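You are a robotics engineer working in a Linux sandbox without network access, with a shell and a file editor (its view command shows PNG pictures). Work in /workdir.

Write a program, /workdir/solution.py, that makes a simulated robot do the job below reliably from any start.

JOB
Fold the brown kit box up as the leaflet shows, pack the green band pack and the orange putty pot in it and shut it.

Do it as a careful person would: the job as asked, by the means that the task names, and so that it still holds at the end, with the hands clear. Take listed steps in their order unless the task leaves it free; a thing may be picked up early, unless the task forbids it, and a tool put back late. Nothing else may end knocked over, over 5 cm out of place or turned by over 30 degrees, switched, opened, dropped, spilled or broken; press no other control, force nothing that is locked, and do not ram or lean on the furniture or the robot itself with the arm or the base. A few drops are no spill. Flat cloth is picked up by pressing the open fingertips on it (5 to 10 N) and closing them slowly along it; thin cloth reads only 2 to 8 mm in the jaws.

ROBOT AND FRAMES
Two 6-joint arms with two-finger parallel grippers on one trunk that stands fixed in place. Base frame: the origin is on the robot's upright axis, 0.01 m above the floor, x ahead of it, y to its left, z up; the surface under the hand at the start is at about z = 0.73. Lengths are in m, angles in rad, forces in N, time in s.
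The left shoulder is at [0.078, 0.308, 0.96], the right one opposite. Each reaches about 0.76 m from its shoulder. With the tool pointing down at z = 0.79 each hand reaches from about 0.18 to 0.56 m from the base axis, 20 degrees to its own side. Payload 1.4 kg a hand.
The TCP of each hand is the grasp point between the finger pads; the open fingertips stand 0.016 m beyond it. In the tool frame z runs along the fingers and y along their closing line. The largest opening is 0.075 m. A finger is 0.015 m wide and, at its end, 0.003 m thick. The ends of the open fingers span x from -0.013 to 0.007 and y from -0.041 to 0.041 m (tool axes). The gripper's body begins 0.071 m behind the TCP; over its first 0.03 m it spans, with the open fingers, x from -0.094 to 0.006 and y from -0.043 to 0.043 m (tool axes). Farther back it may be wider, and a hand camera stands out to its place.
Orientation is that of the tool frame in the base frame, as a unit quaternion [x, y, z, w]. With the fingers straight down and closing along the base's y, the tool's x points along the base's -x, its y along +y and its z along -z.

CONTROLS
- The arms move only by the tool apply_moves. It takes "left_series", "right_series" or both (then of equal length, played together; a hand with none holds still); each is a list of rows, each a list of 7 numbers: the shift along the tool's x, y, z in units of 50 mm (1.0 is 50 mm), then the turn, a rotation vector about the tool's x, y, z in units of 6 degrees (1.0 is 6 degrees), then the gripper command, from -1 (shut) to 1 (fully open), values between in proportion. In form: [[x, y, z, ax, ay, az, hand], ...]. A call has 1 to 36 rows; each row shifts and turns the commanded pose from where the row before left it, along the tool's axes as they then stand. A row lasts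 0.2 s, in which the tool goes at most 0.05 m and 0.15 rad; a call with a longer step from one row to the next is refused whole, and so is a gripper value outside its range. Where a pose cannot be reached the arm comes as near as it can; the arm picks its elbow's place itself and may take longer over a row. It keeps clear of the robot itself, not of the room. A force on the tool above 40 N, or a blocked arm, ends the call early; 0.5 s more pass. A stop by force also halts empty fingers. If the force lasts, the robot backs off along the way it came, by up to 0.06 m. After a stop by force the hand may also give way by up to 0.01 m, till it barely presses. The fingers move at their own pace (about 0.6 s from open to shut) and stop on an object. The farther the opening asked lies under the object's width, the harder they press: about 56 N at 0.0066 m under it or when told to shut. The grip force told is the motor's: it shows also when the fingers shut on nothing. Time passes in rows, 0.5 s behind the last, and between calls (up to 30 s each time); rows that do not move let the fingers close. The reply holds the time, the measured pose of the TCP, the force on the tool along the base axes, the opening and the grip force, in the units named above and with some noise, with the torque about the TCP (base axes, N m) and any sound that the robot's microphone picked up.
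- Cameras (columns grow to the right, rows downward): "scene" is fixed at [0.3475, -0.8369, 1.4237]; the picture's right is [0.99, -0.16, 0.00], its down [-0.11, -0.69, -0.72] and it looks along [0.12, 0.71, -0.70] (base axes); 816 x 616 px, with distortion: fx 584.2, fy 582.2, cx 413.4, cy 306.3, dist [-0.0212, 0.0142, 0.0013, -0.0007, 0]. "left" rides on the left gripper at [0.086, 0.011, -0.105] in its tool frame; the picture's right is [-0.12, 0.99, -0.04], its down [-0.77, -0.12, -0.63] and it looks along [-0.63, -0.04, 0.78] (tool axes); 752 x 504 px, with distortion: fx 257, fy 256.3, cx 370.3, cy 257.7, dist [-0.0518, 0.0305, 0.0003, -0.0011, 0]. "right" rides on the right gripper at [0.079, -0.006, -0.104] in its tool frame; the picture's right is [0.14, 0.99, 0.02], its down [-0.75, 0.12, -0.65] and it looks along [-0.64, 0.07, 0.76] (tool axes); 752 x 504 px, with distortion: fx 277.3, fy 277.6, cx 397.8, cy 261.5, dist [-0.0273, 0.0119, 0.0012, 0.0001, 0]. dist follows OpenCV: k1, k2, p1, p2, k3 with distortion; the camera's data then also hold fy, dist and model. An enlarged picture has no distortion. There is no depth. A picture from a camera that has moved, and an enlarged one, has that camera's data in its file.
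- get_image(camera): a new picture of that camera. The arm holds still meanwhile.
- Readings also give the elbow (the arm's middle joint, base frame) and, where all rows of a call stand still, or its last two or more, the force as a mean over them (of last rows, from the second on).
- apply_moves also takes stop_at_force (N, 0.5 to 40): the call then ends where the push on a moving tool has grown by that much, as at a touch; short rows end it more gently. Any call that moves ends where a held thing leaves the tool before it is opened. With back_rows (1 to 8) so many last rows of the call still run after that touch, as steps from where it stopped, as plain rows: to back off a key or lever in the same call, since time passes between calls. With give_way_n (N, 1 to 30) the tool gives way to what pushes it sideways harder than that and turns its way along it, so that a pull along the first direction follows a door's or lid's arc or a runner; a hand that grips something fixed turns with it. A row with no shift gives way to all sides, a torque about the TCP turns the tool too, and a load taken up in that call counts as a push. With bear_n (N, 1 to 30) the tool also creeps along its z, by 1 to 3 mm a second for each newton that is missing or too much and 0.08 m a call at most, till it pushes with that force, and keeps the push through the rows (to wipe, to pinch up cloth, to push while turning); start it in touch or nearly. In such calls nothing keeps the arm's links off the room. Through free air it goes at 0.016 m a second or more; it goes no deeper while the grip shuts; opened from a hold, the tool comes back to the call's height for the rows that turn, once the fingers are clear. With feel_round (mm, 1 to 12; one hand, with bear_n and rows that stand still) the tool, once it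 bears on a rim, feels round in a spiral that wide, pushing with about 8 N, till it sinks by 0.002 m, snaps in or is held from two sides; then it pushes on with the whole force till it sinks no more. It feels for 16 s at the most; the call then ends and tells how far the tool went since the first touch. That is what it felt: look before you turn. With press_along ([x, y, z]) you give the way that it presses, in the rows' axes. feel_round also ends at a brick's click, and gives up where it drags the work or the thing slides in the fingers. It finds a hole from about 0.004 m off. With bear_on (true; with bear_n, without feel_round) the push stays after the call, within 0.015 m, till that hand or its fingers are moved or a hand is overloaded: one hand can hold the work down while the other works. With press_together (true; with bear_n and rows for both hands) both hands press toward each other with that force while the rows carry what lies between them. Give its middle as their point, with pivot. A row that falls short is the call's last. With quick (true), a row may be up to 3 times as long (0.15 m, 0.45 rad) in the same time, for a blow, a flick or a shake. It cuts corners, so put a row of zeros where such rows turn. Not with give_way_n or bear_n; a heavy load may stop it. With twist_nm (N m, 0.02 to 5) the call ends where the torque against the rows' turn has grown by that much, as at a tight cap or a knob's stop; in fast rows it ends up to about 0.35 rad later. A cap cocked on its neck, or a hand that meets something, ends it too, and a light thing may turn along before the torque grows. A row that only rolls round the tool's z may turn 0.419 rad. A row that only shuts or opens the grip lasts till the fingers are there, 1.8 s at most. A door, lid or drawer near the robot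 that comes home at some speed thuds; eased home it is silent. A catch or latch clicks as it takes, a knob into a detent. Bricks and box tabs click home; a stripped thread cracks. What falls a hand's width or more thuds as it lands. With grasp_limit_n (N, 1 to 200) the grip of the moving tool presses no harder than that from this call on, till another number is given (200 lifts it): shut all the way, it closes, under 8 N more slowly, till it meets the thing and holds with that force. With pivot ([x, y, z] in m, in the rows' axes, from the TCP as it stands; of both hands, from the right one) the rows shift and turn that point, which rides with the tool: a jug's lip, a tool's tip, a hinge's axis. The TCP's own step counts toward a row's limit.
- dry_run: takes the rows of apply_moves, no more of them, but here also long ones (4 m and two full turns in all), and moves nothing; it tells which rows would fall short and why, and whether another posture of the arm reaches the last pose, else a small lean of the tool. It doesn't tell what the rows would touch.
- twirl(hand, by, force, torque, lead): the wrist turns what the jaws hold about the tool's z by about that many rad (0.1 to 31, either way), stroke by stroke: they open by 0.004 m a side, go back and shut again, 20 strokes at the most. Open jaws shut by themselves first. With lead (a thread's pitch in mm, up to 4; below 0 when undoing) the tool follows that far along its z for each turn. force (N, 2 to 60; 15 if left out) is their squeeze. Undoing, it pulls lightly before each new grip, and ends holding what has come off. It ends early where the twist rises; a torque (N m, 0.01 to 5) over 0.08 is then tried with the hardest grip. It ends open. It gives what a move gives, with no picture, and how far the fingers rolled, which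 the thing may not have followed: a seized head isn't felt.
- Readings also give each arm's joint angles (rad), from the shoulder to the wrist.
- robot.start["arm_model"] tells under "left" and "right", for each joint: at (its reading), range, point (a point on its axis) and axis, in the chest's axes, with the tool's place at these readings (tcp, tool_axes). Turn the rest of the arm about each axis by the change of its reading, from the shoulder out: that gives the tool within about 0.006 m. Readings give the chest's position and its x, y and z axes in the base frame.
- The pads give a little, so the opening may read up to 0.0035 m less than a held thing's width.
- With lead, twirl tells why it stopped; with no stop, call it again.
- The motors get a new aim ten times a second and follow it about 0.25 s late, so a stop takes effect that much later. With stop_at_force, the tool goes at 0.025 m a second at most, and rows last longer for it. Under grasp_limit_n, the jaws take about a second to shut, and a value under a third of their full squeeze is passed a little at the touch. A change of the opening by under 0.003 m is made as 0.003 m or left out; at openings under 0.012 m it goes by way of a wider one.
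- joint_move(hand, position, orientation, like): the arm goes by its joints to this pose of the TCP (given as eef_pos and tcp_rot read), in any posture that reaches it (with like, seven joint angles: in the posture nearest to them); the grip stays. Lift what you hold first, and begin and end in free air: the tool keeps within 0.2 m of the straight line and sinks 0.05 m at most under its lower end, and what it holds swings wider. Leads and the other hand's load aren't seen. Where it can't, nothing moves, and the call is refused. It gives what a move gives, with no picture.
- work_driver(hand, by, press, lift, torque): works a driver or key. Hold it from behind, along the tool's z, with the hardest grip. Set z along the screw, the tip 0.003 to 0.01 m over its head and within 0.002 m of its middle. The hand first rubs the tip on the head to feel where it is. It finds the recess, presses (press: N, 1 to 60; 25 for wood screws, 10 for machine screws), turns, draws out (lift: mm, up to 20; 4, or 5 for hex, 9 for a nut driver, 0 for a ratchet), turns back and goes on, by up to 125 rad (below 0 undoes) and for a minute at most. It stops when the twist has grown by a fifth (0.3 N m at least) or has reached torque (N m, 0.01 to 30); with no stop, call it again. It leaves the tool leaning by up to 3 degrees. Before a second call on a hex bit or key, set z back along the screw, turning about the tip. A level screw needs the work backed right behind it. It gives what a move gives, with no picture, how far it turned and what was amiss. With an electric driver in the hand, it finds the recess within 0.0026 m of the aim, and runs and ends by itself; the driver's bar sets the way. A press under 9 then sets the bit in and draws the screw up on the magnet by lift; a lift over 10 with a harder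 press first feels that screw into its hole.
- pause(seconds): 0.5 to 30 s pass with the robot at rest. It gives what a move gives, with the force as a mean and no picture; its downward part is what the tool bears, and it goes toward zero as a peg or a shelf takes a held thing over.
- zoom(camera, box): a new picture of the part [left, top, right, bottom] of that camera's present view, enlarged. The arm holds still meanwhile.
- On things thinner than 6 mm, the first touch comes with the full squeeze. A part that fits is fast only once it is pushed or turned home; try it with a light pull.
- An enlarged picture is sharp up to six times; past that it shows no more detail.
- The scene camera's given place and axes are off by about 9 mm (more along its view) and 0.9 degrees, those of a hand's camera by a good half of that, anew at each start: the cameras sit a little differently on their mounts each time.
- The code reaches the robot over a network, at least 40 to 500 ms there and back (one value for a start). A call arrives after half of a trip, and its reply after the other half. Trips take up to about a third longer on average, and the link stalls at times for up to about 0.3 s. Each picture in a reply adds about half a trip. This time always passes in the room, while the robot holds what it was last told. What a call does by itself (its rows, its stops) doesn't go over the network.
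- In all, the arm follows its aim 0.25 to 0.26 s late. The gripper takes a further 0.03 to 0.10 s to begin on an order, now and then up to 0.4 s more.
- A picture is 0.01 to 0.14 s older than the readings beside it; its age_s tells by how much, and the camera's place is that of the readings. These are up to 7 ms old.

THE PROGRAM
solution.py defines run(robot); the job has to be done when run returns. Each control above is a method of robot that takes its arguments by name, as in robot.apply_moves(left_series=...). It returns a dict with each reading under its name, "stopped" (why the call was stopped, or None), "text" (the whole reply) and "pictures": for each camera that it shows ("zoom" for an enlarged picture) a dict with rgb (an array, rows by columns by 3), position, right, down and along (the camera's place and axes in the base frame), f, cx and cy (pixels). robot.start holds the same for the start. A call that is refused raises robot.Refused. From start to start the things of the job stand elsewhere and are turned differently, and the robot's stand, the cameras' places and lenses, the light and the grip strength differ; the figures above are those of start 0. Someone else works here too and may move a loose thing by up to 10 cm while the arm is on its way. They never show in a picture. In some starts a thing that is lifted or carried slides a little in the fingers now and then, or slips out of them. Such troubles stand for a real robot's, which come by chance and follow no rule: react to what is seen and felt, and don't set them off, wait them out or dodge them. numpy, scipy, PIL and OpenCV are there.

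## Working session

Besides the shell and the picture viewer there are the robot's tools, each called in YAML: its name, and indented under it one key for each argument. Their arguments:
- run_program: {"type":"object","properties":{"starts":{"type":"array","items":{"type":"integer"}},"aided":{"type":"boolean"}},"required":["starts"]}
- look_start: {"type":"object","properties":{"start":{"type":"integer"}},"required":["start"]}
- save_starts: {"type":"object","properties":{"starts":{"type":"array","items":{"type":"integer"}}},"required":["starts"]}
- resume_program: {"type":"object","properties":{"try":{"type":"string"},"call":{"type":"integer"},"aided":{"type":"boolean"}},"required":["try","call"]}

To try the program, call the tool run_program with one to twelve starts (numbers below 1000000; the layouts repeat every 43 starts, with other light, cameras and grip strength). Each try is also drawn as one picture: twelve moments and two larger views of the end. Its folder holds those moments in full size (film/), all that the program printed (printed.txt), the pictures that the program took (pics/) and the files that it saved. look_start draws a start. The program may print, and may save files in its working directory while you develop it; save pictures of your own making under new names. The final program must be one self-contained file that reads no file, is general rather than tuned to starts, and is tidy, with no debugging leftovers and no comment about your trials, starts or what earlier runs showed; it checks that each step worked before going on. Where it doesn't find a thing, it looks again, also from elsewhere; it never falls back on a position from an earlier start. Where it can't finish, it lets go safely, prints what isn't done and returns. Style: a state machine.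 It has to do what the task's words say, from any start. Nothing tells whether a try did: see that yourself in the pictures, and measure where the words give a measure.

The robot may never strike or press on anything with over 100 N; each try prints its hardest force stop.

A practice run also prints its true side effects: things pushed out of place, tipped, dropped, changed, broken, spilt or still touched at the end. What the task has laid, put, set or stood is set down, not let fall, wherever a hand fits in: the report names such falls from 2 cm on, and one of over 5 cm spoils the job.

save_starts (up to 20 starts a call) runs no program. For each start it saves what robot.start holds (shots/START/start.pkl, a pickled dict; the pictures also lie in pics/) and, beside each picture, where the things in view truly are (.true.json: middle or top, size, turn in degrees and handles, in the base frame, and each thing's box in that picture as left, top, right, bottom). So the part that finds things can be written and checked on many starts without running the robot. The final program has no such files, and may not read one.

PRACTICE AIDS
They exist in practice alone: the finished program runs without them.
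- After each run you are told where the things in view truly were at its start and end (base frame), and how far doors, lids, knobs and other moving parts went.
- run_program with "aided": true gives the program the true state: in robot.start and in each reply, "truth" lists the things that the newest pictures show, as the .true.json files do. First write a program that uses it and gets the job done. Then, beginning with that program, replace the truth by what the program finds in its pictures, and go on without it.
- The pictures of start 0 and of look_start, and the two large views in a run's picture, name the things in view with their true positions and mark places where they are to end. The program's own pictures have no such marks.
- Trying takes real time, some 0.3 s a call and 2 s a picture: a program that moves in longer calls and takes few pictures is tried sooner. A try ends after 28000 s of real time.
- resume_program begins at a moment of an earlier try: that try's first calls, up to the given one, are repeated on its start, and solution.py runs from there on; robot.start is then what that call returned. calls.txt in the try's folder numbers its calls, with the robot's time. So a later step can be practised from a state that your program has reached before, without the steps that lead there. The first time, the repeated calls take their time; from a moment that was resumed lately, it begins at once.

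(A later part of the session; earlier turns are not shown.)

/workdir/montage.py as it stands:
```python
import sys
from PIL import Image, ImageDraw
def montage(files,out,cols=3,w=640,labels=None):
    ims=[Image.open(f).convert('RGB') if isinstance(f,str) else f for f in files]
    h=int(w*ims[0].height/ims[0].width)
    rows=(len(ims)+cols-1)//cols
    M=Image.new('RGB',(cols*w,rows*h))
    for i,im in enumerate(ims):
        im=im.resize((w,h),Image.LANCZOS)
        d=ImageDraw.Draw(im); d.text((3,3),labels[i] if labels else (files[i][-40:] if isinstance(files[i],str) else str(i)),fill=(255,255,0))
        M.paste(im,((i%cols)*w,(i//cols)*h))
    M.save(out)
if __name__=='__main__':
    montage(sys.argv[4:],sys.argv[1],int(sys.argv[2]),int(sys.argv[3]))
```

```bash
cd /workdir && cut -c1-210 runs/091_start25/log.txt | head -150
```

```text
#4 roomiest 19.4 7 Peer
#6 roomiest 56.0 3 Peer
#8 roomiest 14.6 5 Peer
#10 fit r 0.77 [ 245. -167.] 2 d [-16.   6.  19.] -4  
#10 fit r 0.86 [ 242. -177.] 3 
#10 fit r 0.88 [ 248. -182.] 4 
#11 roomiest 27.0 3 Peer
#14 roomiest 11.7 6 Peer
#16 roomiest 16.3 2 Peer
#18 fit l 0.93 [ 254. -183.] 4 d [ -7. -10.   4.] -2  
#18 fit l 0.81 [ 253. -181.] 4 
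#18 fit l 0.78 [ 252. -182.] 5 
#21 item green 1.0 [502.  -3. 746.] 102 [525.  -2. 755.] 107.0 0
#21 item orang 1.0 [ 506. -139.  748.] 0 [ 513. -126.  758.] 170.0 0
#21 covered 0
#21 CK sides t48
#21 stand [ 253. -181.    6.] 4.6 0
#21 planned Prise right far at9 f1 p21 g44 Hold left [21. 65.] lean [-8. 20.] x [-0.   0.9]
#25 fit l 0.93 [ 253. -181.] 6 d [-8. -8.  1.] 0  
#31 t72.4 left tip [21.  59.7  1.2] lag [-1.6  2.   3.7] F [-1.5  4.8  9.4] gap 0.0 41.0 tilt [-8.  19.5]
#31 felt 1.7
#32 t74.2 left tip [18.2 67.3 -2.9] lag [ 22.9 -38.1  18.3] F [ 1.4 -2.6 24.9] gap 0.0 40.4 tilt [-7.5 18.6]
#34 fit r 0.87 [ 253. -179.] 6 d [-8. -6.  1.] 0  
#38 t83.3 right tip [130.   -5.3   3.5] lag [-0.7 -2.   3.5] F [-3.7 -3.9  9.7] gap 43.8 0.0 tilt [  6.8 -20. ]
#38 felt -1.2
#43 t88.8 right tip [111.5  -7.7   0.2] lag [64.2  6.5 -5.3] F [10.6 -1.4  7.5] gap 45.0 5.3 tilt [  7.7 -19.3]
#46 t96.3 right tip [ 50.5 -10.3  39.5] lag [-0.   1.2 -0.4] F [ 3.7  0.4 -2. ] gap 44.0 0.0 tilt [ 18.6 -17.9]
#49 fit r 0.89 [ 249. -178.] 4 d [-7. -7.  2.] 1  far=-0~4/0
#49 CK sides t100
#49 stand [ 249. -178.    4.] 2.0 0
#49 planned Prise right far at1 f1 p25 g40 Hold left [21. 65.] lean [-8. 20.] x [-0.   0.9]
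#51 fit r 0.91 [ 249. -178.] 3 d [-7. -7.  1.] 0  
#56 t114.3 right tip [130.2   4.3   2.8] lag [-2.3 -0.3  4.5] F [-4.9 -4.6 11.5] gap 39.8 0.1 tilt [  6.8 -24. ]
#56 felt -0.5
#61 t120.0 right tip [113.1   1.    0.2] lag [67.9  9.5 -3.8] F [18.5 -0.9  4.8] gap 41.2 7.1 tilt [  7.4 -22.7]
#64 t127.6 right tip [50.2 -3.9 37.9] lag [ 1.4  1.5 -0.8] F [ 3.4 -0.4 -1.9] gap 40.0 0.1 tilt [ 18.9 -20.8]
#67 fit r 0.89 [ 246. -176.] 1 d [-6. -7.  3.] 0  far=-1~6/0
#69 roomiest 13.5 3 Peer
#73 roomiest 38.1 4 Peer
#75 fit lr 0.76 [ 247. -176.] 0 d [-5. -7.  3.] -1  far=-1/0
#75 item green 0.83 [520. -20. 748.] 106
#75 item orang 1.0 [ 516. -141.  746.] 0
#75 CK sides t159
#75 stand [ 247. -176.    0.] 10.4 0
#75 planned Prise left far at-4 f1 p-34 g63 Hold right [ 64. -65.] lean [  7. -27.] x [-1.  0.]
#77 fit r 0.94 [ 243. -174.] -0 d [-9. -5.  4.] -1  
#82 t175.3 right tip [ 58.6 -64.3   1.4] lag [-1.6 -0.1  3.8] F [-0.8 -2.5  9.9] gap 0.0 40.9 tilt [  7.1 -27.3]
#82 felt 0.1
#83 t177.2 right tip [ 60.1 -67.6  -1.2] lag [-38.2  38.7  30.2] F [-0.1  0.2 25.2] gap 0.0 40.2 tilt [  6.4 -26.4]
#86 fit l 0.89 [ 243. -178.] -0 d [-9. -9.  3.] -1  
#92 t192.9 left tip [121.6  -1.1   3.7] lag [0.7 1.8 4.1] F [1.4 0.4 7.5] gap 62.8 0.2 tilt [ 5.6 31.9]
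#92 felt 1.4
#97 t198.6 left tip [99.8  3.8  2.7] lag [ 75.4 -31.5   3. ] F [11.7  0.6  8.7] gap 64.0 6.4 tilt [ 7.6 31.6]
#98 TEXT stopped in row 1 (right hand): the arm was blocked (hand on something outside); the commanded pose is now the measured one ['stopped in row 1 (right hand): the arm was blocked (hand on something outsid
#98 TROUBLE a move was cut short
#105 roomiest 12.0 3 Peer
#110 roomiest 29.2 8 Peer
#112 fit lr 0.85 [ 244. -181.] 2 d [-7. -8.  4.] 0  far=-1/1
#112 item green 1.0 [516. -13. 748.] 104
#112 item orang 0.97 [ 512. -138.  746.] 0
#112 stand [ 244. -181.    2.] 7.8 0
#112 planned Prise left far at-43 f1 p-23 g50 Hold right [  9. -14.] lean [ -2. -28.] x [-0.2  0.9]
#114 fit r 0.85 [ 244. -177.] 1 d [-7. -4.  4.] -1  
#118 t259.6 right tip [ 7.  -5.9  4.5] lag [-2.5  2.5  3.5] F [-1.9 -2.3  8.4] gap 0.0 36.4 tilt [ -1.5 -28.8]
#118 felt -1.2
#119 t261.4 right tip [  7.4 -13.3   0.3] lag [ 1.9 46.9 33.1] F [ 1.4  6.4 19.7] gap 0.0 35.9 tilt [ -1.8 -27. ]
#122 fit l 0.88 [ 242. -179.] 1 d [-9. -7.  4.] -1  
#129 t278.3 left tip [126.6  38.1   1.7] lag [0.  1.6 5.6] F [0.9 0.8 6.1] gap 50.0 0.0 tilt [ 6.  22.6]
#129 felt 1.7
#134 t283.7 left tip [107.   41.    1.9] lag [ 71.8 -25.8  -4. ] F [14.1 -0.4  7.5] gap 51.2 6.6 tilt [ 8. 22.]
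#137 t291.4 left tip [97.6 41.7 34.3] lag [ 58.9 -18.7  -5.3] F [15.5 -3.1  3.1] gap 51.2 5.8 tilt [ 8.  22.4]
#140 fit l 0.80 [ 239. -180.] 2 d [-12.  -7.   4.] -1  far=9/19
#140 CK sides t295
#140 stand [ 239. -180.    2.] 4.4 0
#140 planned Push right far at12 f1 p24 g75 Hold left [65. 54.] lean [11. 32.] x [-1.   0.1]
#144 fit l 0.88 [ 242. -180.] 1 d [-9. -6.  4.] -2  
#150 t313.2 left tip [58.1 52.5  0.1] lag [-2.5 -0.4  4.2] F [-3.6  4.2  6.4] gap 0.0 39.0 tilt [11.6 32.7]
#150 felt 1.6
#151 t315.4 left tip [58.6 60.6 -6.7] lag [ -7.1 -55.7  45.4] F [-0.4 -2.8 24. ] gap 0.0 38.8 tilt [10.3 31. ]
#153 fit r 0.87 [ 246. -178.] 2 d [-4. -3.  4.] -1  
#155 fit r 0.89 [ 246. -178.] 3 d [-4. -3.  4.] 0  
#158 lowered 1
#159 t327.8 right tip [55.5 -8.1 45.8] lag [ 4.  -2.8 -3.7] F [ 3.6 -1.2 -2.3] gap 75.0 0.0 tilt [ 11.1 -23.4]
#160 drive 76 96 3.4 9
#161 drive 112 129 1.4 5
#162 drive 145 144 0.0 1
#163 drive 153 152 0.1 1
#164 t336.7 right tip [19.7 -8.  26. ] lag [-1.4  0.1  1.2] F [-3.   0.   1.5] gap 75.0 0.1 tilt [  6.7 -23.4]
#168 fit r 0.43 [ 231. -163.] -6 d [-8. -3.  3.] 0  far=17~10/18 ffe=-0~7/-1 fbe=0~3/-0
#168 TROUBLE the box does not look as expected
#172 roomiest 15.0 3 Peer
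#177 roomiest 52.2 2 Peer
#179 fit lr 0.86 [ 232. -165.] -6 d [-7. -8.  3.] 0  far=19/18 ffe=-5/-1 fbe=-2/-0
#179 item green 0.65 [508. -15. 748.] 119
#179 item orang 1.0 [ 509. -135.  746.] 0
#179 stand [ 232. -165.   -6.] 6.6 0
#179 planned Push right far at13 f1 p22 g40 Hold left [53. 65.] lean [ 9. 26.] x [-0.8 -0.4]
#183 fit l 0.85 [ 232. -165.] -7 d [-7. -8.  2.] -1  ffe=-5/-1
#189 t426.4 left tip [46.5 62.   2.7] lag [-3.  -0.6  5.7] F [-2.4  2.4  6.2] gap 0.0 40.8 tilt [ 9.8 27. ]
#189 felt 0.3
#190 t428.4 left tip [46.  69.1 -4.2] lag [ -6.1 -51.5  42.4] F [ 1.2 -1.7 25.7] gap 0.0 40.7 tilt [ 8.8 24.9]
#192 fit r 0.86 [ 235. -163.] -7 d [-4. -5.  2.] -1  ffe=-5/-1
#195 lowered 0
#196 t439.5 right tip [ 89.7 -11.3  31.6] lag [22.9 -2.8 -6.8] F [ 9.3 -0.6 -7.8] gap 40.6 2.9 tilt [  7.5 -20.6]
#197 drive 76 73 3.4 5
#198 drive 89 88 3.7 6
#199 drive 104 102 3.8 8
#200 drive 118 107 4.0 9
#201 drive 123 121 5.1 9
#202 drive 137 143 5.3 7
#203 drive 153 157 4.7 9
#204 t451.5 right tip [ 40.5 -15.6  18.4] lag [19.6  2.5  1.1] F [ 5.1 -1.9  3.7] gap 40.4 2.6 tilt [  5.9 -19. ]
#208 fit r 0.53 [ 214. -131.] -24 d [-7. -5.  2.] 0  far=42/42 ffe=-1/-4 fbe=1/-0
#208 CK sides t455
#208 stand [ 214. -131.  -24.] 0.6 0
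#208 planned Push left far at-60 f-1 p-34 g68 Hold right [ 62. -32.] lean [ 14. -28.] x [ 0.1 -0.9]
#213 fit r 0.74 [ 214. -135.] -26 d [-7. -9.  2.] -2  
#217 t494.1 right tip [ 62.8 -26.2   3. ] lag [ 0.6 -2.5  1.2] F [-0.7 -3.4 10.4] gap 0.0 41.2 tilt [ 14.3 -27.1]
#217 felt 0.8
#218 t495.6 right tip [ 63.4 -29.4   1.8] lag [-8.8 25.5 11.3] F [ 0.4 -0.2 21.2] gap 0.0 40.7 tilt [ 13.6 -26.8]
#221 fit l 0.72 [ 213. -135.] -25 d [-8. -9.  2.] -1  
#224 lowered 2
#225 t511.6 left tip [63.6 55.6 35.1] lag [ 3.7  1.3 -5.7] F [ 7.4 -1.  -5.1] gap 68.0 1.0 tilt [ 9.3 32.6]
#226 drive 76 81 3.4 6
#227 drive 97 95 2.9 6
#228 drive 111 103 3.1 6
#229 drive 119 110 3.9 7
#230 drive 126 112 4.8 7
#231 drive 128 120 6.2 8
#232 drive 136 138 7.0 9
#233 drive 153 155 6.8 14
#234 t524.7 left tip [32.5 62.6 18.2] lag [34.1 -8.7  9.2] F [8.3 1.  4.1] gap 68.4 3.4 tilt [ 3.3 30.2]
#238 fit l 0.72 [ 197. -142.] -16 d [-7. -6.  3.] -2  far=47/48 ffe=-3/-4 fbe=2~7/-0
#238 CK sides t528
#238 stand [ 197. -142.  -16.] 9.4 0
#238 planned Push left far at-60 f1 p-38 g51 Hold right [ 65. -46.] lean [ 12. -32.] x [ 0.  -0.8]
#243 fit r 0.76 [ 196. -144.] -16 d [-8. -8.  2.] -2  
#247 t553.3 right tip [ 65.3 -41.9   3.6] lag [-0.7 -2.1  1.5] F [ 0.7 -3.6 12.7] gap 0.0 40.6 tilt [ 12.2 -31.5]
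#247 felt 0.4
#248 t554.7 right tip [ 66.6 -44.7   1.9] lag [-11.7  26.5  12.9] F [-1.9  0.6 22.3] gap 0.0 40.8 tilt [ 11.8 -31. ]
#251 fit l 0.78 [ 196. -143.] -15 d [-8. -7.  2.] -1  
#254 lowered 3
#255 t570.6 left tip [71.  56.9 34. ] lag [ 9.4 -0.8 -4.2] F [ 7.8 -3.  -4.4] gap 51.2 1.5 tilt [ 9.1 35.1]
#256 drive 76 83 3.4 7
#257 drive 99 88 2.7 7
#258 drive 104 89 3.8 7
#259 drive 105 91 5.3 7
#260 drive 107 93 6.7 8
#261 drive 109 96 8.1 8
#262 drive 112 99 9.3 9
```

```bash
cd /workdir && grep -n "def pressing" -A22 src/*.py | cut -d- -f3- ; grep -n "def expect_box" -A14 src/c_belief.py; grep -n "def loosen_box" -A10 src/c_belief.py; grep -n "PLATFORM =" src/*.py; for d in runs/08[6-9]_* runs/09*; do echo -n "$(basename $d | sed 's/_start/:/') $(grep -m1 ' stand ' $d/log.txt | cut -d' ' -f3-) | "; done 2>/dev/null
```

```text
src/a_geom.py:212:def pressing(hand, pose, force, point=TIP):
    """The command under which the soft arm, held at this pose, pushes with this force."""
    joints = solve_joints(hand, pose)[0]
    links = link_frames(hand, joints)
    points, axes = joint_lines(links)
    torques = cross(axes, apply(pose, point) - points) @ force
    return forward(hand, joints + torques / JOINT_STIFFNESS) @ inverse(links[-1] @ TOOL_AT_ZERO) @ pose
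86:    def expect_box(self, x, y, yaw, spread, turn):
87-        self.forget(0, x, spread)
88-        self.forget(1, y, spread)
89-        self.forget(5, np.radians(yaw), np.radians(turn))
90-
91-    def loosen_box(self, spread, turn):
92-        self.expect_box(*self.box[:2, 3], self.yaw, spread, turn)
93-
94-    def loosen_arm(self, hand, times=1):
95-        """Forgets that part of the joints' errors which holds for one posture only."""
96-        for index, spread in zip(self.part[hand + " play"], times * JOINT_PLAY):
97-            self.forget(index, 0, spread)
98-
99-    def links(self, hand, read):
100-        """The true link frames when the tool is read at this pose."""
91:    def loosen_box(self, spread, turn):
92-        self.expect_box(*self.box[:2, 3], self.yaw, spread, turn)
93-
94-    def loosen_arm(self, hand, times=1):
95-        """Forgets that part of the joints' errors which holds for one posture only."""
96-        for index, spread in zip(self.part[hand + " play"], times * JOINT_PLAY):
97-            self.forget(index, 0, spread)
98-
99-    def links(self, hand, read):
100-        """The true link frames when the tool is read at this pose."""
101-        joints = solve_joints(hand, read)[0]
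src/a_geom.py:208:PLATFORM = ((-0.1, 0.185), (-0.46, 0.46), (0.845, 0.895))
086:9  | 087:0 [ 378. -173.   12.] 7.9 24 | 087:10 [ 418. -194.   -6.] 12.0 15 | 087:11 [343. -77. -16.] 3.4 0 | 087:13 [ 394. -135.  -34.] 12.4 0 | 087:14 [ 312. -174.    1.] 9.3 0 | 087:16 [293. -99.  -5.] 6.6 0 | 087:2 [ 437. -220.   21.] 10.8 15 | 087:3 [419. -94. -30.] 13.0 4 | 087:5 [431. -52.  24.] 5.5 2 | 087:6 [ 444. -132.   -4.] 10.3 0 | 087:8 [ 276. -175.  -14.] 6.7 0 | 087:9 [ 397. -197.    1.] 11.3 20 | 088:0 [ 397. -137.   -4.] 2.5 0 | 089:1 [ 366. -182.   -2.] 9.1 28 | 089:10 [ 418. -195.   -6.] 12.9 18 | 089:12 [481. -83.  27.] 13.0 0 | 089:15 [443. -87.  19.] 11.8 0 | 089:17 [296. -79. -17.] 7.4 0 | 089:18 [355. -69.  -5.] 10.8 0 | 089:19 [317. -56.   5.] 9.5 0 | 089:2 [ 437. -220.   21.] 11.2 12 | 089:4 [ 432. -200.   18.] 11.4 1 | 089:6 [ 443. -131.   -4.] 10.6 0 | 089:7 [ 294. -147.   -4.] 4.3 15 | 089:8 [ 275. -175.  -14.] 5.3 0 | 090:10 [ 422. -192.   -6.] 10.8 14 | 090:15 [438. -84.  19.] 10.5 0 | 090:18 [351. -79.  -5.] 11.5 0 | 090:43 [ 384. -173.   11.] 8.8 16 | 090:46 [425. -94. -30.] 12.2 1 | 090:48 [425. -46.  25.] 13.3 21 | 090:52 [ 395. -184.    2.] 9.0 37 | 090:54 [339. -77. -16.] 2.8 0 | 090:56 [ 390. -133.  -34.] 11.6 0 | 090:57 [ 312. -173.    2.] 8.9 0 | 090:59 [290. -93.  -4.] 4.6 0 | 090:8 [ 282. -178.  -14.] 8.5 0 | 091:20 [458. -54.   0.] 10.9 7 | 091:21 [ 415. -190.  -15.] 13.2 11 | 091:22 [ 370. -166.    5.] 9.3 0 | 091:23 [ 417. -165.   25.] 11.3 0 | 091:24 [ 338. -162.   -3.] 10.0 0 | 091:25 [ 253. -181.    6.] 4.6 0 | 091:26 [347. -46.  30.] 9.5 0 | 091:27 [423.  19.  33.] 11.5 0 | 091:28 [ 433. -191.   22.] 10.0 0 | 091:29 [ 339. -212.  -16.] 14.2 31 | 091:30 [ 375. -193.   -8.] 12.3 0 | 091:52 [ 396. -184.    2.] 11.1 34 | 
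```

```bash
cd /workdir && W=170 ./B 091:20 425 470; echo; W=170 ./B 091:52 400 440; echo;  W=170 ./B 091:21 345 375
```

```text
#431 A front=90 rim=59 inner=120
#436 roomiest 3.9 14
#440 A front=90 rim=59 inner=120
#447 A front=90 rim=66 inner=114
#449 A front=90 rim=74 inner=106
#451 A front=90 rim=77 inner=103
#452 TEXT None ['heard: click, click']
#453 A front=90 rim=80 inner=100
#457 fit lr 0.72 -15 -1 -22 0 tilt6 rim=81/75 inner=99/104 CK CK
#457 roomiest 18.5 1 Grip right near at0 f1 p-1 g0
#461 fit r 0.68 -5 -0 -3 0 rim=81/74 inner=99/105
#464 fit r 0.55 -1 -4 -3 0 rim=81/74 inner=99/105
#469 fit rs 0.66 2 3 -3 0 rim=81/74 inner=99/105
#469 roomiest 12.4 10 Prise right far wing at3 f1 p8 g62

#407 A front=90 rim=67 inner=113
#412 roomiest 12.2 10
#414 fit l 0.75 -7 4 -1 0 rim=57/68 inner=121/112
#415 A front=90 rim=68 inner=112
#424 TEXT None ['heard: click, click']
#425 A front=90 rim=89 inner=92
#430 fit lr 0.45 -5 15 -24 0 tilt5 rim=81/89 inner=99/92 CK CK
#430 roomiest 17.8 1 Grip right near at-0 f1 p0 g0
#434 fit r 0.00 260 576 -107 -133 tilt63 nbe=90/74
#434 TROUBLE the box does not look as expected

#347 A front=90 rim=60 inner=120
#352 roomiest 12.4 13
#356 A front=90 rim=60 inner=120
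#363 TEXT None ['heard: click, click']
#364 A front=90 rim=82 inner=99
#368 fit lr 0.72 1 -2 2 0  CK CK
#368 roomiest 17.6 1 Grip right near at1 f1 p0 g0
```

```bash
cd /workdir && cat src/j_pack.py
```

```text
# ----------------------------------------------------------------------------
# Packing
# ----------------------------------------------------------------------------

STOWAGE = np.array([78, 65]) * MM
PINCH = 11 * MM


def stowed_by(item, place):
    """How far an item at this place in the box keeps from where wings and flap come down."""
    return STOWAGE - np.abs(apply(place, item.body)[:, :2]).max(0)


def straddle(lean, roll, gap):
    """The tool with its lowest fingertip on the ground and the middle of its pads over the origin."""
    rot = spin(Y, -lean) @ DOWN
    pose = frame(spin(X, roll)) @ tip_pose(rot[:, 2] * 9 * MM, rot, TIP - 4 * MM * X * (1 - abs(rot[2, 0])))
    return shifted(pose, -min(apply(pose, lowest_tip(rot, side * gap / 2))[2] for side in SIGNS) * Z)


class Take(Plan):
    """The jaws take an item by its sides, after it has been drawn aside; closing, they turn it square."""

    touching = ("flat",)

    def __init__(self, item, box, hand, end, aside, turn, lean, roll, along, slack):
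        self.item, self.hand, self.aside, self.lean, self.along = item, hand, aside, lean, along
        askew = 0 if item.round else abs(turn)
        self.gap = min(item.size[1] + slack + 0.55 * MM * askew, OPEN)
        self.local = frame(spin(Z, end), aside * Y) @ frame(spin(Z, turn), along * X) @ straddle(lean, roll, self.gap)
        points = apply(self.local, [TIP + side * self.gap / 2 * Y for side in (0, *SIGNS)])
        if aside:
            points = np.vstack([points, item.body + aside * Y])
        outside = (np.abs(apply(inverse(box) @ item.pose, points)) - PANELS["floor"].outline.max(0))[:, :2].max(1)
        self.spare = [(outside * np.sign(outside[0])).min() - (15 * MM if aside else 4 * MM)]
        self.cost = (lean ** 2 / 130 + roll ** 2 / 8 + askew ** 2 / 15 + 3.5 * abs(aside / MM) ** 0.5) * MM
        self.cost += 0.2 * (along / item.size[0]) ** 2 + 2 * (22 * MM - slack)
        self.text = f"Take {hand} {item.name[:5]} e{end:.0f} s{aside*1000:.0f} t{turn:.0f} l{lean:.0f} r{roll:.0f} a{along*1000:.0f} g{self.gap*1000:.0f}"

    def __repr__(self):
        return self.text

    def pose(self, up):
        return shifted(self.item.pose @ self.local, up * Z)

    def stands(self, box):
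        return [(self.pose(up), self.gap, ()) for up in (3 * MM, 0.05)]


class Nudge(Plan):
    """Shut fingertips feel for the top of a long item, hook behind it and draw it to where it can be taken."""

    touching, gap = ("flat",), SHUT

    def __init__(self, item, aside, hand, veer, turn, lean):
        self.hand, self.item, self.aside = hand, item, aside
        bearing = bearing_of(self.item.pose[:3, 3] - SHOULDER[hand]) + veer
        self.rot = attitude(bearing + turn, bearing + 180, lean)
        self.berth = (9 + 7 * np.tan(np.radians(lean))) * MM
        self.cost = (lean ** 2 / 130 + turn ** 2 / 400) * MM
        self.text = f"Nudge {hand} v{veer:.0f} t{turn:.0f} l{lean:.0f}"

    def __repr__(self):
        return self.text

    def pose(self, up, aside=0):
        return tip_pose(apply(self.item.pose, (0, aside, self.item.size[2] + up)), self.rot, lowest_tip(self.rot))

    def path(self):
        behind = -np.sign(self.aside) * (self.item.size[1] / 2 + self.berth)
        end = behind + self.aside + np.sign(self.aside) * 6 * MM
        return [self.pose(up * MM, aside) for up, aside in ((8, 0), (8, behind), (-12, behind), (-12, end), (40, end))]

    def stands(self, box):
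        return [(pose, SHUT, ()) for pose in (self.pose(0.05), *self.path())]


class Flatten(Nudge):
    """Shut fingertips bear on an item that lies propped up, and draw it off its prop."""

    def pose(self, up, aside=0):
        item = self.item
        body, normal = apply(item.pose, item.body), item.pose[:3, 2] * np.sign(item.pose[2, 2])
        middle = body.mean(0)
        top = min(item.size[2] / 2 / normal[2], body[:, 2].max() - middle[2])
        sunk = min(middle[2] + top - body[:, 2].min() - item.size[2], aside / 3)
        return tip_pose(middle + (top + up - sunk) * Z + aside * unit(normal * [1, 1, 0]), self.rot, lowest_tip(self.rot))

    def path(self):
        return [self.pose(up * MM, aside) for up, aside in ((-3, 0), (-3, self.aside), (50, self.aside))]


class Put(Plan):
    """Sets a held item down in the box; if the hand leans less than it did, the floor turns it level in the jaws."""

    def __init__(self, item, other, others, hand, taken, about, turn, x, y, lean, roll):
        self.item, self.hand, self.gap, self.tilt = item, hand, item.size[1] + 9 * MM, abs(lean - taken)
        self.place = frame(spin(Z, about + turn), (x, y, HALF_CARD))
        self.local = straddle(lean, roll, self.gap)
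        fingers = apply(self.pose(IDENTITY, 0), hand_parts(round(self.gap, 3))[:2].reshape(-1, 3))
        reach = (np.vstack([apply(self.place, item.body), fingers]) @ ROUND.T).max(0)
        apart = max(((apply(place, other.body) @ ROUND.T).min(0) - reach).max() for place in others)
        self.spare = np.r_[2 * stowed_by(item, self.place), apart - (8 * MM if other.packed is None else 0)]
        self.cost = (self.tilt ** 2 / 40 + roll ** 2 / 4) * MM
        self.text = f"Put {hand} {x*1000:.0f},{y*1000:.0f} y{about+turn:.0f} l{lean:.0f} r{roll:.0f} {self.spare*1000}"

    def __repr__(self):
        return self.text

    def pose(self, box, up):
        along = 0 if self.item.round else apply(self.item.grip, TIP - PINCH * Z)[0]
        return box @ self.place @ shifted(self.local, along * X + up * Z)

    def hover(self, box):
        return self.pose(box, 0.075 + 0.7 * self.item.size[0] * np.sin(np.radians(self.tilt)))

    def stands(self, box):
        return [(pose, self.gap, ()) for pose in (self.pose(box, 2 * MM), self.pose(box, 0.04), self.hover(box))]


class Packer(Hands):
    """Finds the items, takes them and sets them down in the box."""

    def __init__(self, robot):
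        super().__init__(robot)
        self.items, self.map, self.taken = make_items(), None, None

    @property
    def loose(self):
        return [item for item in self.items if item.packed is None]

    def sight(self, item, views):
        """Takes in where these views show an item lying; tells whether they do."""
        pose, share = max((item.find(self.belief, self.map, view) for view in views), key=lambda found: found[1])
        report_item(item, pose, share)
        if share > 0.6:
            if item.pose is not None and pose[:3, 0] @ item.pose[:3, 0] < 0:
                pose = pose @ frame(spin(Z, 180))
            item.pose, self.obstacles[item.name] = pose, apply(pose, item.bulk)
            place = inverse(self.belief.box) @ pose
            if self.locked and not item.fallen and stowed_by(item, place).min() > -4 * MM:
                item.packed = place
                del self.obstacles[item.name]
        return share > 0.6

    def seek(self, item):
        """Looks for an item where it was last seen, and then all over the table."""
        centre = self.belief.box[:3, 3]
        targets = [] if item.pose is None else [item.pose[:3, 3]]
        for target in targets + [centre + way for way in (0.15 * X, 0 * X, 0.12 * X - 0.15 * Y)]:
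            for hand, turn in itertools.product(HANDS[::1 if target[1] > -0.05 else -1], (0, 45)):
                with contextlib.suppress(NoRoom):
                    view = self.peer(hand, target, turn)
                    for other in self.loose:
                        if other is not item:
                            self.sight(other, [view])
                    if self.sight(item, [view]):
                        return
        raise Trouble("the %s is not to be seen" % item.name)

    def peer(self, hand, target, turn=0):
        self.park(OTHER[hand])
        self.travel(hand, self.viewpoint(hand, target, turn, 0, 0.13), OPEN)
        return self.picture(hand)

    def takes(self, item):
        found = []
        for hand in HANDS:
            way = (item.pose[:3, 3] - SHOULDER[hand])[:2]
            far = np.interp(np.linalg.norm(way), (0.5, 0.7), (0, 1))
            if item.round:
                choices, turn, along = [[bearing_of(way) - bearing_of(item.pose[:3, 0])], [0]], 100 - 75 * far, 9 * MM
            else:
                nearer = -np.sign(item.pose[0, 1])
                choices, turn, along = [(0, 180), np.array([0, 35, 85, 130, -40]) * MM * nearer], 22, 32 * MM
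            found += self.families(Take, (item, self.belief.box, hand), choices,
                                   [(-turn, turn), (45 * far - 10, 55), (-10, 10), (-along, 0), (13 * MM, 22 * MM)])
        return found

    def puts(self, take):
        other, = (each for each in self.items if each is not take.item)
        others = [other.packed] if other.packed is not None else other.berths
        return self.families(Put, (take.item, other, others, take.hand, take.lean), [(-90, -45, 0, 45, 90) * 2],
                             [(-25, 25), (-0.05, 0.05), (-0.038, 0.038), (-15, 35), (-8, 8)])

    def choose_for(self, item, families):
        """The best plan for handling an item, which does not count as being in the way itself."""
        obstacles = self.obstacles
        self.obstacles = {name: piece for name, piece in obstacles.items() if name != item.name}
        self.obstacles.update({other.name: apply(self.belief.box @ other.packed, other.body)
                               for other in self.items if other.packed is not None})
        try:
            return self.choose(families)[0]
        finally:
            self.obstacles = obstacles

    def way_to_fetch(self, item):
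        """A plan that takes an item so that it can be put into the box, or first draws it aside for that."""
        def nudging(kind, aside):
            return self.choose_for(item, self.families(kind, (item, aside), [HANDS * 2], [(-40, 40), (-90, 90), (15, 60)]))

        if item.propped:
            return nudging(Flatten, 0.035)
        take = self.choose_for(item, self.takes(item))
        item.grip = shifted(straddle(take.lean, 0, 0), take.along * X + 2 * MM * Z)
        self.choose_for(item, self.puts(take))
        return nudging(Nudge, take.aside) if take.aside else take

    def fetch(self, item):
        """Takes or nudges an item; plans anew where the hand, once over it, sees it lie elsewhere."""
        for _ in range(3):
            plan = self.way_to_fetch(item)
            hand, expected = plan.hand, plan.pose(0.05)
            self.park(OTHER[hand])
            self.travel(hand, expected, plan.gap)
            if not self.sight(item, [self.picture(hand)]):
                break
            if np.linalg.norm(apply(plan.pose(0.05), WRIST) - apply(expected, WRIST)) < 0.02:
                trim = (self.land(hand, plan.pose(0)) - plan.pose(0))[:3, 3]
                return self.nudge(plan, trim) if plan.aside else self.take(plan, trim)
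        raise Trouble("the %s is no longer where it was" % item.name)

    def nudge(self, nudge, trim):
        self.move(nudge.hand, [shifted(pose, trim) for pose in nudge.path()], 0.006)

    def take(self, take, trim):
        hand, item = take.hand, take.item
        self.move(hand, [shifted(take.pose(2.5 * MM), trim), SHUT, SHUT], 0.01, grasp_limit_n=14)
        self.where(hand)
        if not -6 * MM < self.gap(hand) - item.size[1] < 9 * MM:
            raise Trouble("the jaws have missed the %s" % item.name)
        self.taken = take
        del self.obstacles[item.name]
        self.move(hand, [take.pose(0.05)], 0.02)

    def carrying(self, hand):
        return bool(self.taken) and self.taken.hand == hand and self.gap(hand) > self.taken.item.size[1] / 2

    def carry(self, goal):
        hand, item = self.taken.hand, self.taken.item
        space = self.space(hand)
        space.load = apply(inverse(item.grip), block(*zip(item.body.min(0) - 8 * MM, item.body.max(0) + 8 * MM)))[None]
        self.move(hand, space.route(self.aim(hand), goal, self.gap(hand)), 0.03)
        self.anchor(hand)

    def check_grip(self):
        """Sees how the item now sits in the jaws, and where the box is below it."""
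        hand, item = self.taken.hand, self.taken.item
        view = self.picture(hand)
        camera, (rays, plain) = self.belief.camera(view)[0], item.rays(view)
        if not self.carrying(hand):
            raise Trouble("the %s has slipped out of the jaws" % item.name)
        pose = self.pose(hand) @ inverse(item.grip)
        own = unit(rays) @ unit(apply(inverse(camera), pose[:3, 3])) > 0.8
        if own.any():
            seen, share = item.fit(camera, rays[own], plain[own], [pose], (0.012, 0.001, 0.004, 0.02, 0.15, 0.02))
            log('in hand', round(share, 2), (inverse(pose) @ seen)[:3, 3] * 1000, np.degrees(rotvec((inverse(pose) @ seen)[:3, :3])))
            pose = seen if share > 0.3 else pose
        item.grip = inverse(pose) @ self.pose(hand)
        view.hide([apply(inverse(camera) @ pose, item.body[::5])])
        self.take_in([view], {})

    def put(self):
        hand, item, belief = self.taken.hand, self.taken.item, self.belief
        put, = self.choose(self.puts(self.taken))
        self.carry(put.hover(belief.box))
        self.check_grip()
        trim = self.settle(hand, put.hover(belief.box))
        self.set_down(shifted(put.pose(belief.box, 0), trim), put.gap, 0.075)
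        item.pose = belief.box @ put.place
        if not self.sight(item, [self.picture(hand)]):
            self.seek(item)

    def set_down(self, pose, gap, lift):
        hand = self.taken.hand
        self.move(hand, [shifted(pose, 1.5 * MM * Z)], 0.01, stop_at_force=GUARD)
        self.where(hand)
        self.taken.item.fallen, self.taken = not self.carrying(hand), None
        self.move(hand, [gap, gap, gap, shifted(pose, lift * Z)], 0.015)


class Rehearsal(Packer):
    """Plans a step, up to its first move, for the box at a stand; notes the plans and their room."""

    def __init__(self, hands, stand, step):
        vars(self).update(vars(hands), belief=copy.deepcopy(hands.belief), stand=stand, plans=[], room=np.inf)
        self.elsewhere = (stand != hands.belief.stand).any()
        if self.elsewhere:
            self.hold = None
            self.belief.expect_box(*stand, MM, 1)
        with contextlib.suppress(Trouble):
            step(self)

    def choose(self, *search):
        room, plans = roomiest(*search)
        self.room = min(self.room, room)
        self.plans.append(plans)
        return plans or self.travel()

    @property
    def strain(self):
        return sum(plan.cost for plans in self.plans for plan in plans or ()) - 20 * min(self.room, ENOUGH)

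    def travel(self, *_):
        raise Trouble("a rehearsal makes no moves")

    move = travel
```

```bash
cd /workdir && sed -n 1,110p src/i_table.py; rm -f tmp/m.png; python3 tmp/mp.py 091_start25 091_start24 >/dev/null 2>&1; ls tmp/m.png; ls runs/091_start25/film | head -20
```

```text
# ----------------------------------------------------------------------------
# The table from above
# ----------------------------------------------------------------------------

CELL = 4 * MM
SHADOW = PLATFORM[0][1] + 0.025
CORNER = np.array([-0.1, -0.8, 0])
GRID = CORNER + np.stack(np.mgrid[:260, :350, :1], -1)[:, :, 0] * CELL


def painted(shapes, size=GRID.shape[:2], corner=CORNER):
    """A map with the convex hulls of these sets of points filled in."""
    out = np.zeros(size, np.float32)
    for points in shapes:
        cells = np.round((points - corner)[:, 1::-1] / CELL * 16).astype(np.int32)
        cv2.fillConvexPoly(out, cv2.convexHull(cells), 1, shift=4)
    return out


def grown(area, distance):
    return cv2.distanceTransform((area == 0).astype(np.uint8), cv2.DIST_L2, 5) * CELL <= distance


class Overhead:
    """A view laid onto a level plane, with its colours as logarithms relative to the table's."""

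    def __init__(self, belief, view, height=0.0):
        camera = belief.camera(view)[0]
        self.eye, self.level = camera[:3, 3], belief.box[2, 3] + height
        points = apply(inverse(camera), GRID + self.level * Z)
        pixels = view.pixels(points)
        self.seen = view.inside(pixels) & (sample(view.hidden, pixels) == 0)
        self.seen &= np.abs(points[..., :2]).max(-1) < 1.6 * points[..., 2]
        self.seen &= np.linalg.norm(points, axis=-1) < 3 * (self.eye[2] - self.level)
        colour = np.log(sample(view.smooth, pixels))
        self.colour = colour - self.table_colour(colour)
        self.warmth = self.colour[..., 0] - self.colour[..., 2]

    def table_colour(self, colour):
        """The usual colour of the brighter parts before the robot."""
        middle = colour[self.seen & (np.linalg.norm(GRID - (0.5, -0.25, 0), axis=-1) < 0.3)]
        if not len(middle):
            return np.zeros(3)
        return np.median(middle[middle[:, 2] > np.percentile(middle[:, 2], 92) - 0.25], 0)

    def card(self):
        """From 1 where it shows card to -1 where it shows something else."""
        return (np.clip(np.minimum(self.warmth - 0.2, 0.8 - self.warmth) / 0.07, -1, 1) * self.seen).astype(np.float32)

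    def cast(self, points):
        """Where points appear on the plane."""
        rays = points - self.eye
        return self.eye + rays * ((self.level - self.eye[2]) / np.minimum(rays[:, 2:], -0.03))


def locate_box(belief, views, turns, folds):
    """Searches the table for the box, folded in one of the expected ways; gives how well it matches, up to 1."""
    overheads = [Overhead(belief, view) for view in views]
    half, centre = 100, belief.box[:3, 3]
    cards = [np.pad(overhead.card(), half) for overhead in overheads]
    best = -np.inf,
    for yaw, (angles, _) in itertools.product(belief.yaw + turns, guesses(belief.angles, folds)):
        shapes = [apply(frame(spin(Z, yaw), centre), outline) for outline in outlines({**belief.angles, **angles})]
        masks = [painted(map(overhead.cast, shapes), (2 * half + 1,) * 2, centre - half * CELL) for overhead in overheads]
        scores = sum(cv2.matchTemplate(card, mask, cv2.TM_CCORR) for card, mask in zip(cards, masks))
        if scores.max() > best[0]:
            best = scores.max(), yaw, np.unravel_index(scores.argmax(), scores.shape), masks
    score, yaw, (row, column), masks = best
    seen = sum((np.abs(card[row:row + 2 * half + 1, column:column + 2 * half + 1]) * mask).sum()
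               for card, mask in zip(cards, masks))
    belief.expect_box(*GRID[row, column, :2], (yaw + 180) % 360 - 180, 12 * MM, 3)
    return score / (seen + 300)


def table_colours(belief, views):
    """The colours that the views show on the table, masked where they do not see it."""
    overheads = [Overhead(belief, view) for view in views]
    return np.ma.array([o.colour for o in overheads], mask=[np.dstack([~o.seen] * 3) for o in overheads])


def cloth_on_flap(belief, views):
    """The points of the flat flap on which something of a cold colour lies."""
    warmth = np.ma.median(table_colours(belief, views), 0).filled(0) @ (1, 0, -1)
    cold = cv2.morphologyEx((warmth < -0.3).astype(np.uint8), cv2.MORPH_OPEN, np.ones((3, 3))) > 0
    return GRID[cold & grown(painted([apply(belief.box, PANELS["flap"].outline)]), CELL)]


def prism(points, low, high):
    return np.vstack([np.asarray(points) * [1, 1, 0] + level * Z for level in (low, high)])


class TableMap:
    """What surrounds the flat blank: the table's near edge, the instruments on its left, and loose things."""

    def __init__(self, belief, views):
        colours = table_colours(belief, views)
        colour = np.ma.median(colours, 0).data
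        warmth = colour[..., 0] - colour[..., 2]
        self.centre = belief.box[:3, 3]
        blank = painted(apply(belief.box, outline) for outline in outlines({}))
        seen = ~colours.mask.all((0, 3))
        self.known = seen & ~grown(blank, 6 * MM)
        self.dark = (colour.mean(2) < -0.4) & (warmth > -0.4) & (GRID[..., 0] > SHADOW)
        self.fence = self.border(90, 14)
        self.brink = self.border(bearing_of(self.fence[0]) + 90, 4)
        within = (self.support(GRID) > 0.02) & (self.before_fence(GRID) > 8 * MM) & (GRID[..., 0] > SHADOW)
        within &= np.linalg.norm((GRID - self.centre)[..., :2], axis=-1) < 0.53
        things = (np.abs(warmth - 0.07) > 0.14) | (colours.mean(3).max(0).filled(0) < -0.5)
tmp/m.png
00_0s.png
01_22s.png
02_63s.png
03_86s.png
04_130s.png
05_170s.png
06_255s.png
07_320s.png
08_434s.png
09_531s.png
10_697s.png
11_743s.png
```

```bash
cd /workdir && sed -n 110,160p src/i_table.py; rm -f tmp/m.png; python3 montage.py tmp/m.png 2 700 runs/091_start25/film/00_0s.png runs/091_start25/pics/000_scene.png
```

```text
        things = (np.abs(warmth - 0.07) > 0.14) | (colours.mean(3).max(0).filled(0) < -0.5)
        things = (np.where(self.known, things, warmth < -0.2) & seen & within).astype(np.uint8)
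        things = cv2.morphologyEx(things, cv2.MORPH_OPEN, np.ones((3, 3)))
        table = self.centre[2]
        self.pieces = {}
        for number, contour in enumerate(cv2.findContours(things, cv2.RETR_EXTERNAL, cv2.CHAIN_APPROX_NONE)[0]):
            columns, rows = cv2.convexHull(contour)[:, 0].T
            hull = GRID[rows, columns]
            if 100 < cv2.contourArea(contour) and np.linalg.norm(hull - (0.42, -0.2, 0), axis=1).min() < 0.42:
                area = (painted([hull]) > 0) & (things > 0)
                heap = np.median(colour[area]) < -0.55 and np.median(warmth[area]) < -0.3
                self.pieces["cloth" if heap else "flat", number] = prism(hull, 0, table + (0.07 if heap else 0.01))
        taken = painted(self.pieces.values()) + (self.before_fence(GRID) < 0) > 0
        outside, inside = (cv2.distanceTransform(area.astype(np.uint8), cv2.DIST_L2, 5) for area in (~taken, taken))
        self.spare = (outside - inside) * CELL
        for (way, distance), start, height in ((self.fence, 10 * MM, 0.125), (self.brink, 0, 0)):
            corners = [way * (distance + depth) + np.cross(way, Z) * along for depth in (start, 1) for along in (-1, 1)]
            self.pieces["border", height] = prism(corners, 0, table + height)

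    def border(self, bearing, play):
        """The straight line, roughly across this bearing, at which the bright table ends: its normal and distance."""
        best = 0.2, 0.3 + self.centre @ heading(bearing), tuple(heading(bearing))
        near = self.known & (np.abs((GRID - self.centre) @ heading(bearing + 90)) < 0.33)
        for way in map(heading, bearing + np.arange(-play, play + 0.1, 0.5)):
            bins = np.clip(((GRID - self.centre)[near] @ way / CELL).astype(int), 0, 120)
            share = np.bincount(bins, self.dark[near], 121) / (np.bincount(bins, minlength=121) + 4)
            rise = np.correlate(share, [-0.1] * 6 + [-0.2] * 2 + [0.5] * 2) - 0.002 * np.arange(112)
            step = rise[15:].argmax() + 15
            best = max(best, (rise[step], (step + 8) * CELL + self.centre @ way, tuple(way)))
        return np.array(best[2]), best[1]

    def clearance(self, points):
        return sample(self.spare, (points - CORNER)[..., 1::-1] / CELL)

    def support(self, points):
        """How far points are within the table's near edge."""
        return self.brink[1] - points @ self.brink[0]

    def before_fence(self, points):
        return self.fence[1] - points @ self.fence[0]


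# ----------------------------------------------------------------------------
# The things to be packed
# ----------------------------------------------------------------------------

ROUND = np.array([heading(angle) for angle in range(5, 360, 10)])
MAT = 10 * MM


class Item:
```

View /workdir/tmp/m.png

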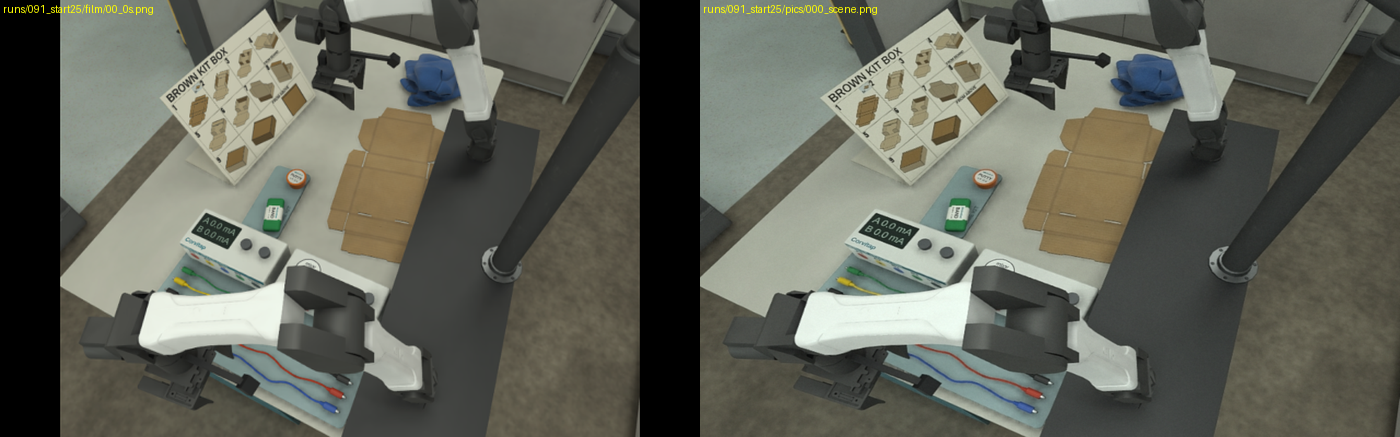

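```bash
cd /workdir && awk -F'[# ]' '$2>=440 && $2<=457' runs/091_start20/log.txt | cut -c1-170; echo; awk -F'[# ]' '$2>=415 && $2<=430' runs/091_start52/log.txt | cut -c1-170; echo; for r in runs/09[01]*; do echo -n "$r: "; grep -B3 -m1 "click" $r/log.txt | grep -c "A front" | tr '\n' ' '; grep -A2 -m1 "click" $r/log.txt | grep "right tip" | cut -d' ' -f4- | cut -c1-140; echo; done | grep -v '^$'
```

```text
#440 A front=90 rim=59 inner=120
#445 t919.7 left tip [60.4 74.4 57.3] lag [-0.2 -0.4  4.3] F [ 3.4 -2.7  6.9] gap 0.0 41.2 tilt [-4.3  5.4]
#446 t921.7 left tip [57.1 76.4 46.5] lag [-1.9 -0.  21.6] F [ 0.1 -0.9 30.2] gap 0.0 41.3 tilt [-3.3  5.1]
#446 t921.7 right tip [-20.5  64.9  -2.1] lag [34.2 44.6 41.1] F [ 0.  -5.  19.6] gap 0.0 44.3 tilt [-26.2 -28.2]
#447 A front=90 rim=66 inner=114
#449 A front=90 rim=74 inner=106
#451 A front=90 rim=77 inner=103
#452 TEXT None ['heard: click, click']
#453 A front=90 rim=80 inner=100
#457 fit lr 0.72 [383. -37.] -9 d [-15.  -1. -22.] 0 tilt6 rim=81/75 inner=99/104
#457 CK front t935
#457 CK wings t935
#457 stand [397.  83.  -0.] 11.8 2
#457 roomiest 18.5 1 Grip right near at0 f1 p-1 g0

#415 A front=90 rim=68 inner=112
#423 t840.6 left tip [-21.4  76.   54.9] lag [-1.3  3.1  7.2] F [-0.9  1.3  8.3] gap 0.0 41.0 tilt [-3.9  3.9]
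#424 TEXT None ['heard: click, click']
#424 t842.6 left tip [-25.   79.4  43.7] lag [  0.5 -24.4  25.4] F [ 1.3 -0.6 27.9] gap 0.0 41.0 tilt [-3.   3.1]
#424 t842.6 right tip [-30.1  68.5  -2. ] lag [30.5 37.5 47.6] F [ 1.8 -1.  15.1] gap 0.0 40.3 tilt [-23.3 -36.9]
#425 A front=90 rim=89 inner=92
#430 fit lr 0.45 [ 397. -128.] -15 d [ -5.  15. -24.] 0 tilt5 rim=81/89 inner=99/92
#430 CK front t848
#430 CK wings t848
#430 stand [370.   7.  -0.] 7.2 0
#430 roomiest 17.8 1 Grip right near at-0 f1 p0 g0

runs/090_start10: 1 tip [-41.5  71.9  -4.6] lag [10.4 33.4 42.8] F [ 1.9 -3.8 17.1] gap 0.0 39.3 tilt [-13.8 -39.7]
runs/090_start15: 1 tip [-34.9  67.   -1.5] lag [27.9 36.8 35.4] F [ 1.9 -4.7 19.1] gap 0.0 39.0 tilt [-18.8 -34.2]
runs/090_start18: 1 
runs/090_start43: 1 tip [-39.   69.8   0.1] lag [24.7 31.4 42.4] F [ 1.4 -7.1 21.1] gap 0.0 42.4 tilt [-21.7 -39.1]
runs/090_start46: 1 tip [-32.4  60.2  -5.2] lag [28.5 34.3 38.7] F [ 2.1  2.3 13.8] gap 0.0 37.9 tilt [-23.  -34.8]
runs/090_start48: 0 
runs/090_start52: 0 
runs/090_start54: 1 tip [-48.2  66.6  -1.4] lag [23.7 34.3 37.7] F [-0.  -2.6 18. ] gap 0.0 39.2 tilt [-16.3 -39.6]
runs/090_start56: 1 
runs/090_start57: 1 tip [-48.6  69.1   2. ] lag [10.3 24.8 29.9] F [ 0.  -5.1 18.4] gap 0.0 41.9 tilt [-11.6 -40.2]
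runs/090_start59: 3 
runs/090_start8: 1 tip [-7.  65.1 -0.9] lag [ 5.  20.  22.3] F [-0.1 -0.2 13.7] gap 0.0 42.3 tilt [-12.  -36.6]
runs/091_start20: 3 
runs/091_start21: 1 tip [-38.5  65.8  -1.6] lag [31.1 30.6 35.8] F [ 1.  -2.8 16.5] gap 0.0 40.1 tilt [-22.8 -36.9]
runs/091_start22: 1 tip [-48.9  68.8  -1.6] lag [16.7 28.6 30.8] F [ 0.9 -4.3 19.4] gap 0.0 38.1 tilt [-15.9 -39.6]
runs/091_start23: 3 
runs/091_start24: 1 tip [-37.1  66.7  -2.2] lag [27.2 27.6 34.7] F [ 0.3 -1.4 16.3] gap 0.0 38.2 tilt [-22.1 -38.7]
runs/091_start25: 0 
runs/091_start26: 1 tip [-28.   61.1  -6.6] lag [26.7 37.6 38.2] F [ 2.2 -0.7 13.5] gap 0.0 40.2 tilt [-20.1 -30.5]
runs/091_start27: 1 tip [-53.8  66.2  -1. ] lag [13.6 45.1 43.4] F [ 0.2 -5.  19.5] gap 0.0 38.5 tilt [ -9.2 -40.3]
runs/091_start28: 1 tip [-31.8  67.6  -2.9] lag [27.2 27.2 30.2] F [ 0.5  0.5 14.4] gap 0.0 36.3 tilt [-20.8 -35.9]
runs/091_start29: 1 tip [-29.9  60.4  -2.4] lag [25.7 27.7 33.8] F [-0.2 -3.2 18. ] gap 0.0 45.1 tilt [-17.8 -39.1]
runs/091_start30: 0 tip [58.2 74.  57.2] lag [-0.8 -2.   4.2] F [ 0.9 -0.1  6.4] gap 0.0 41.9 tilt [5.3 2.3]
runs/091_start52: 1 tip [-30.1  68.5  -2. ] lag [30.5 37.5 47.6] F [ 1.8 -1.  15.1] gap 0.0 40.3 tilt [-23.3 -36.9]
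```

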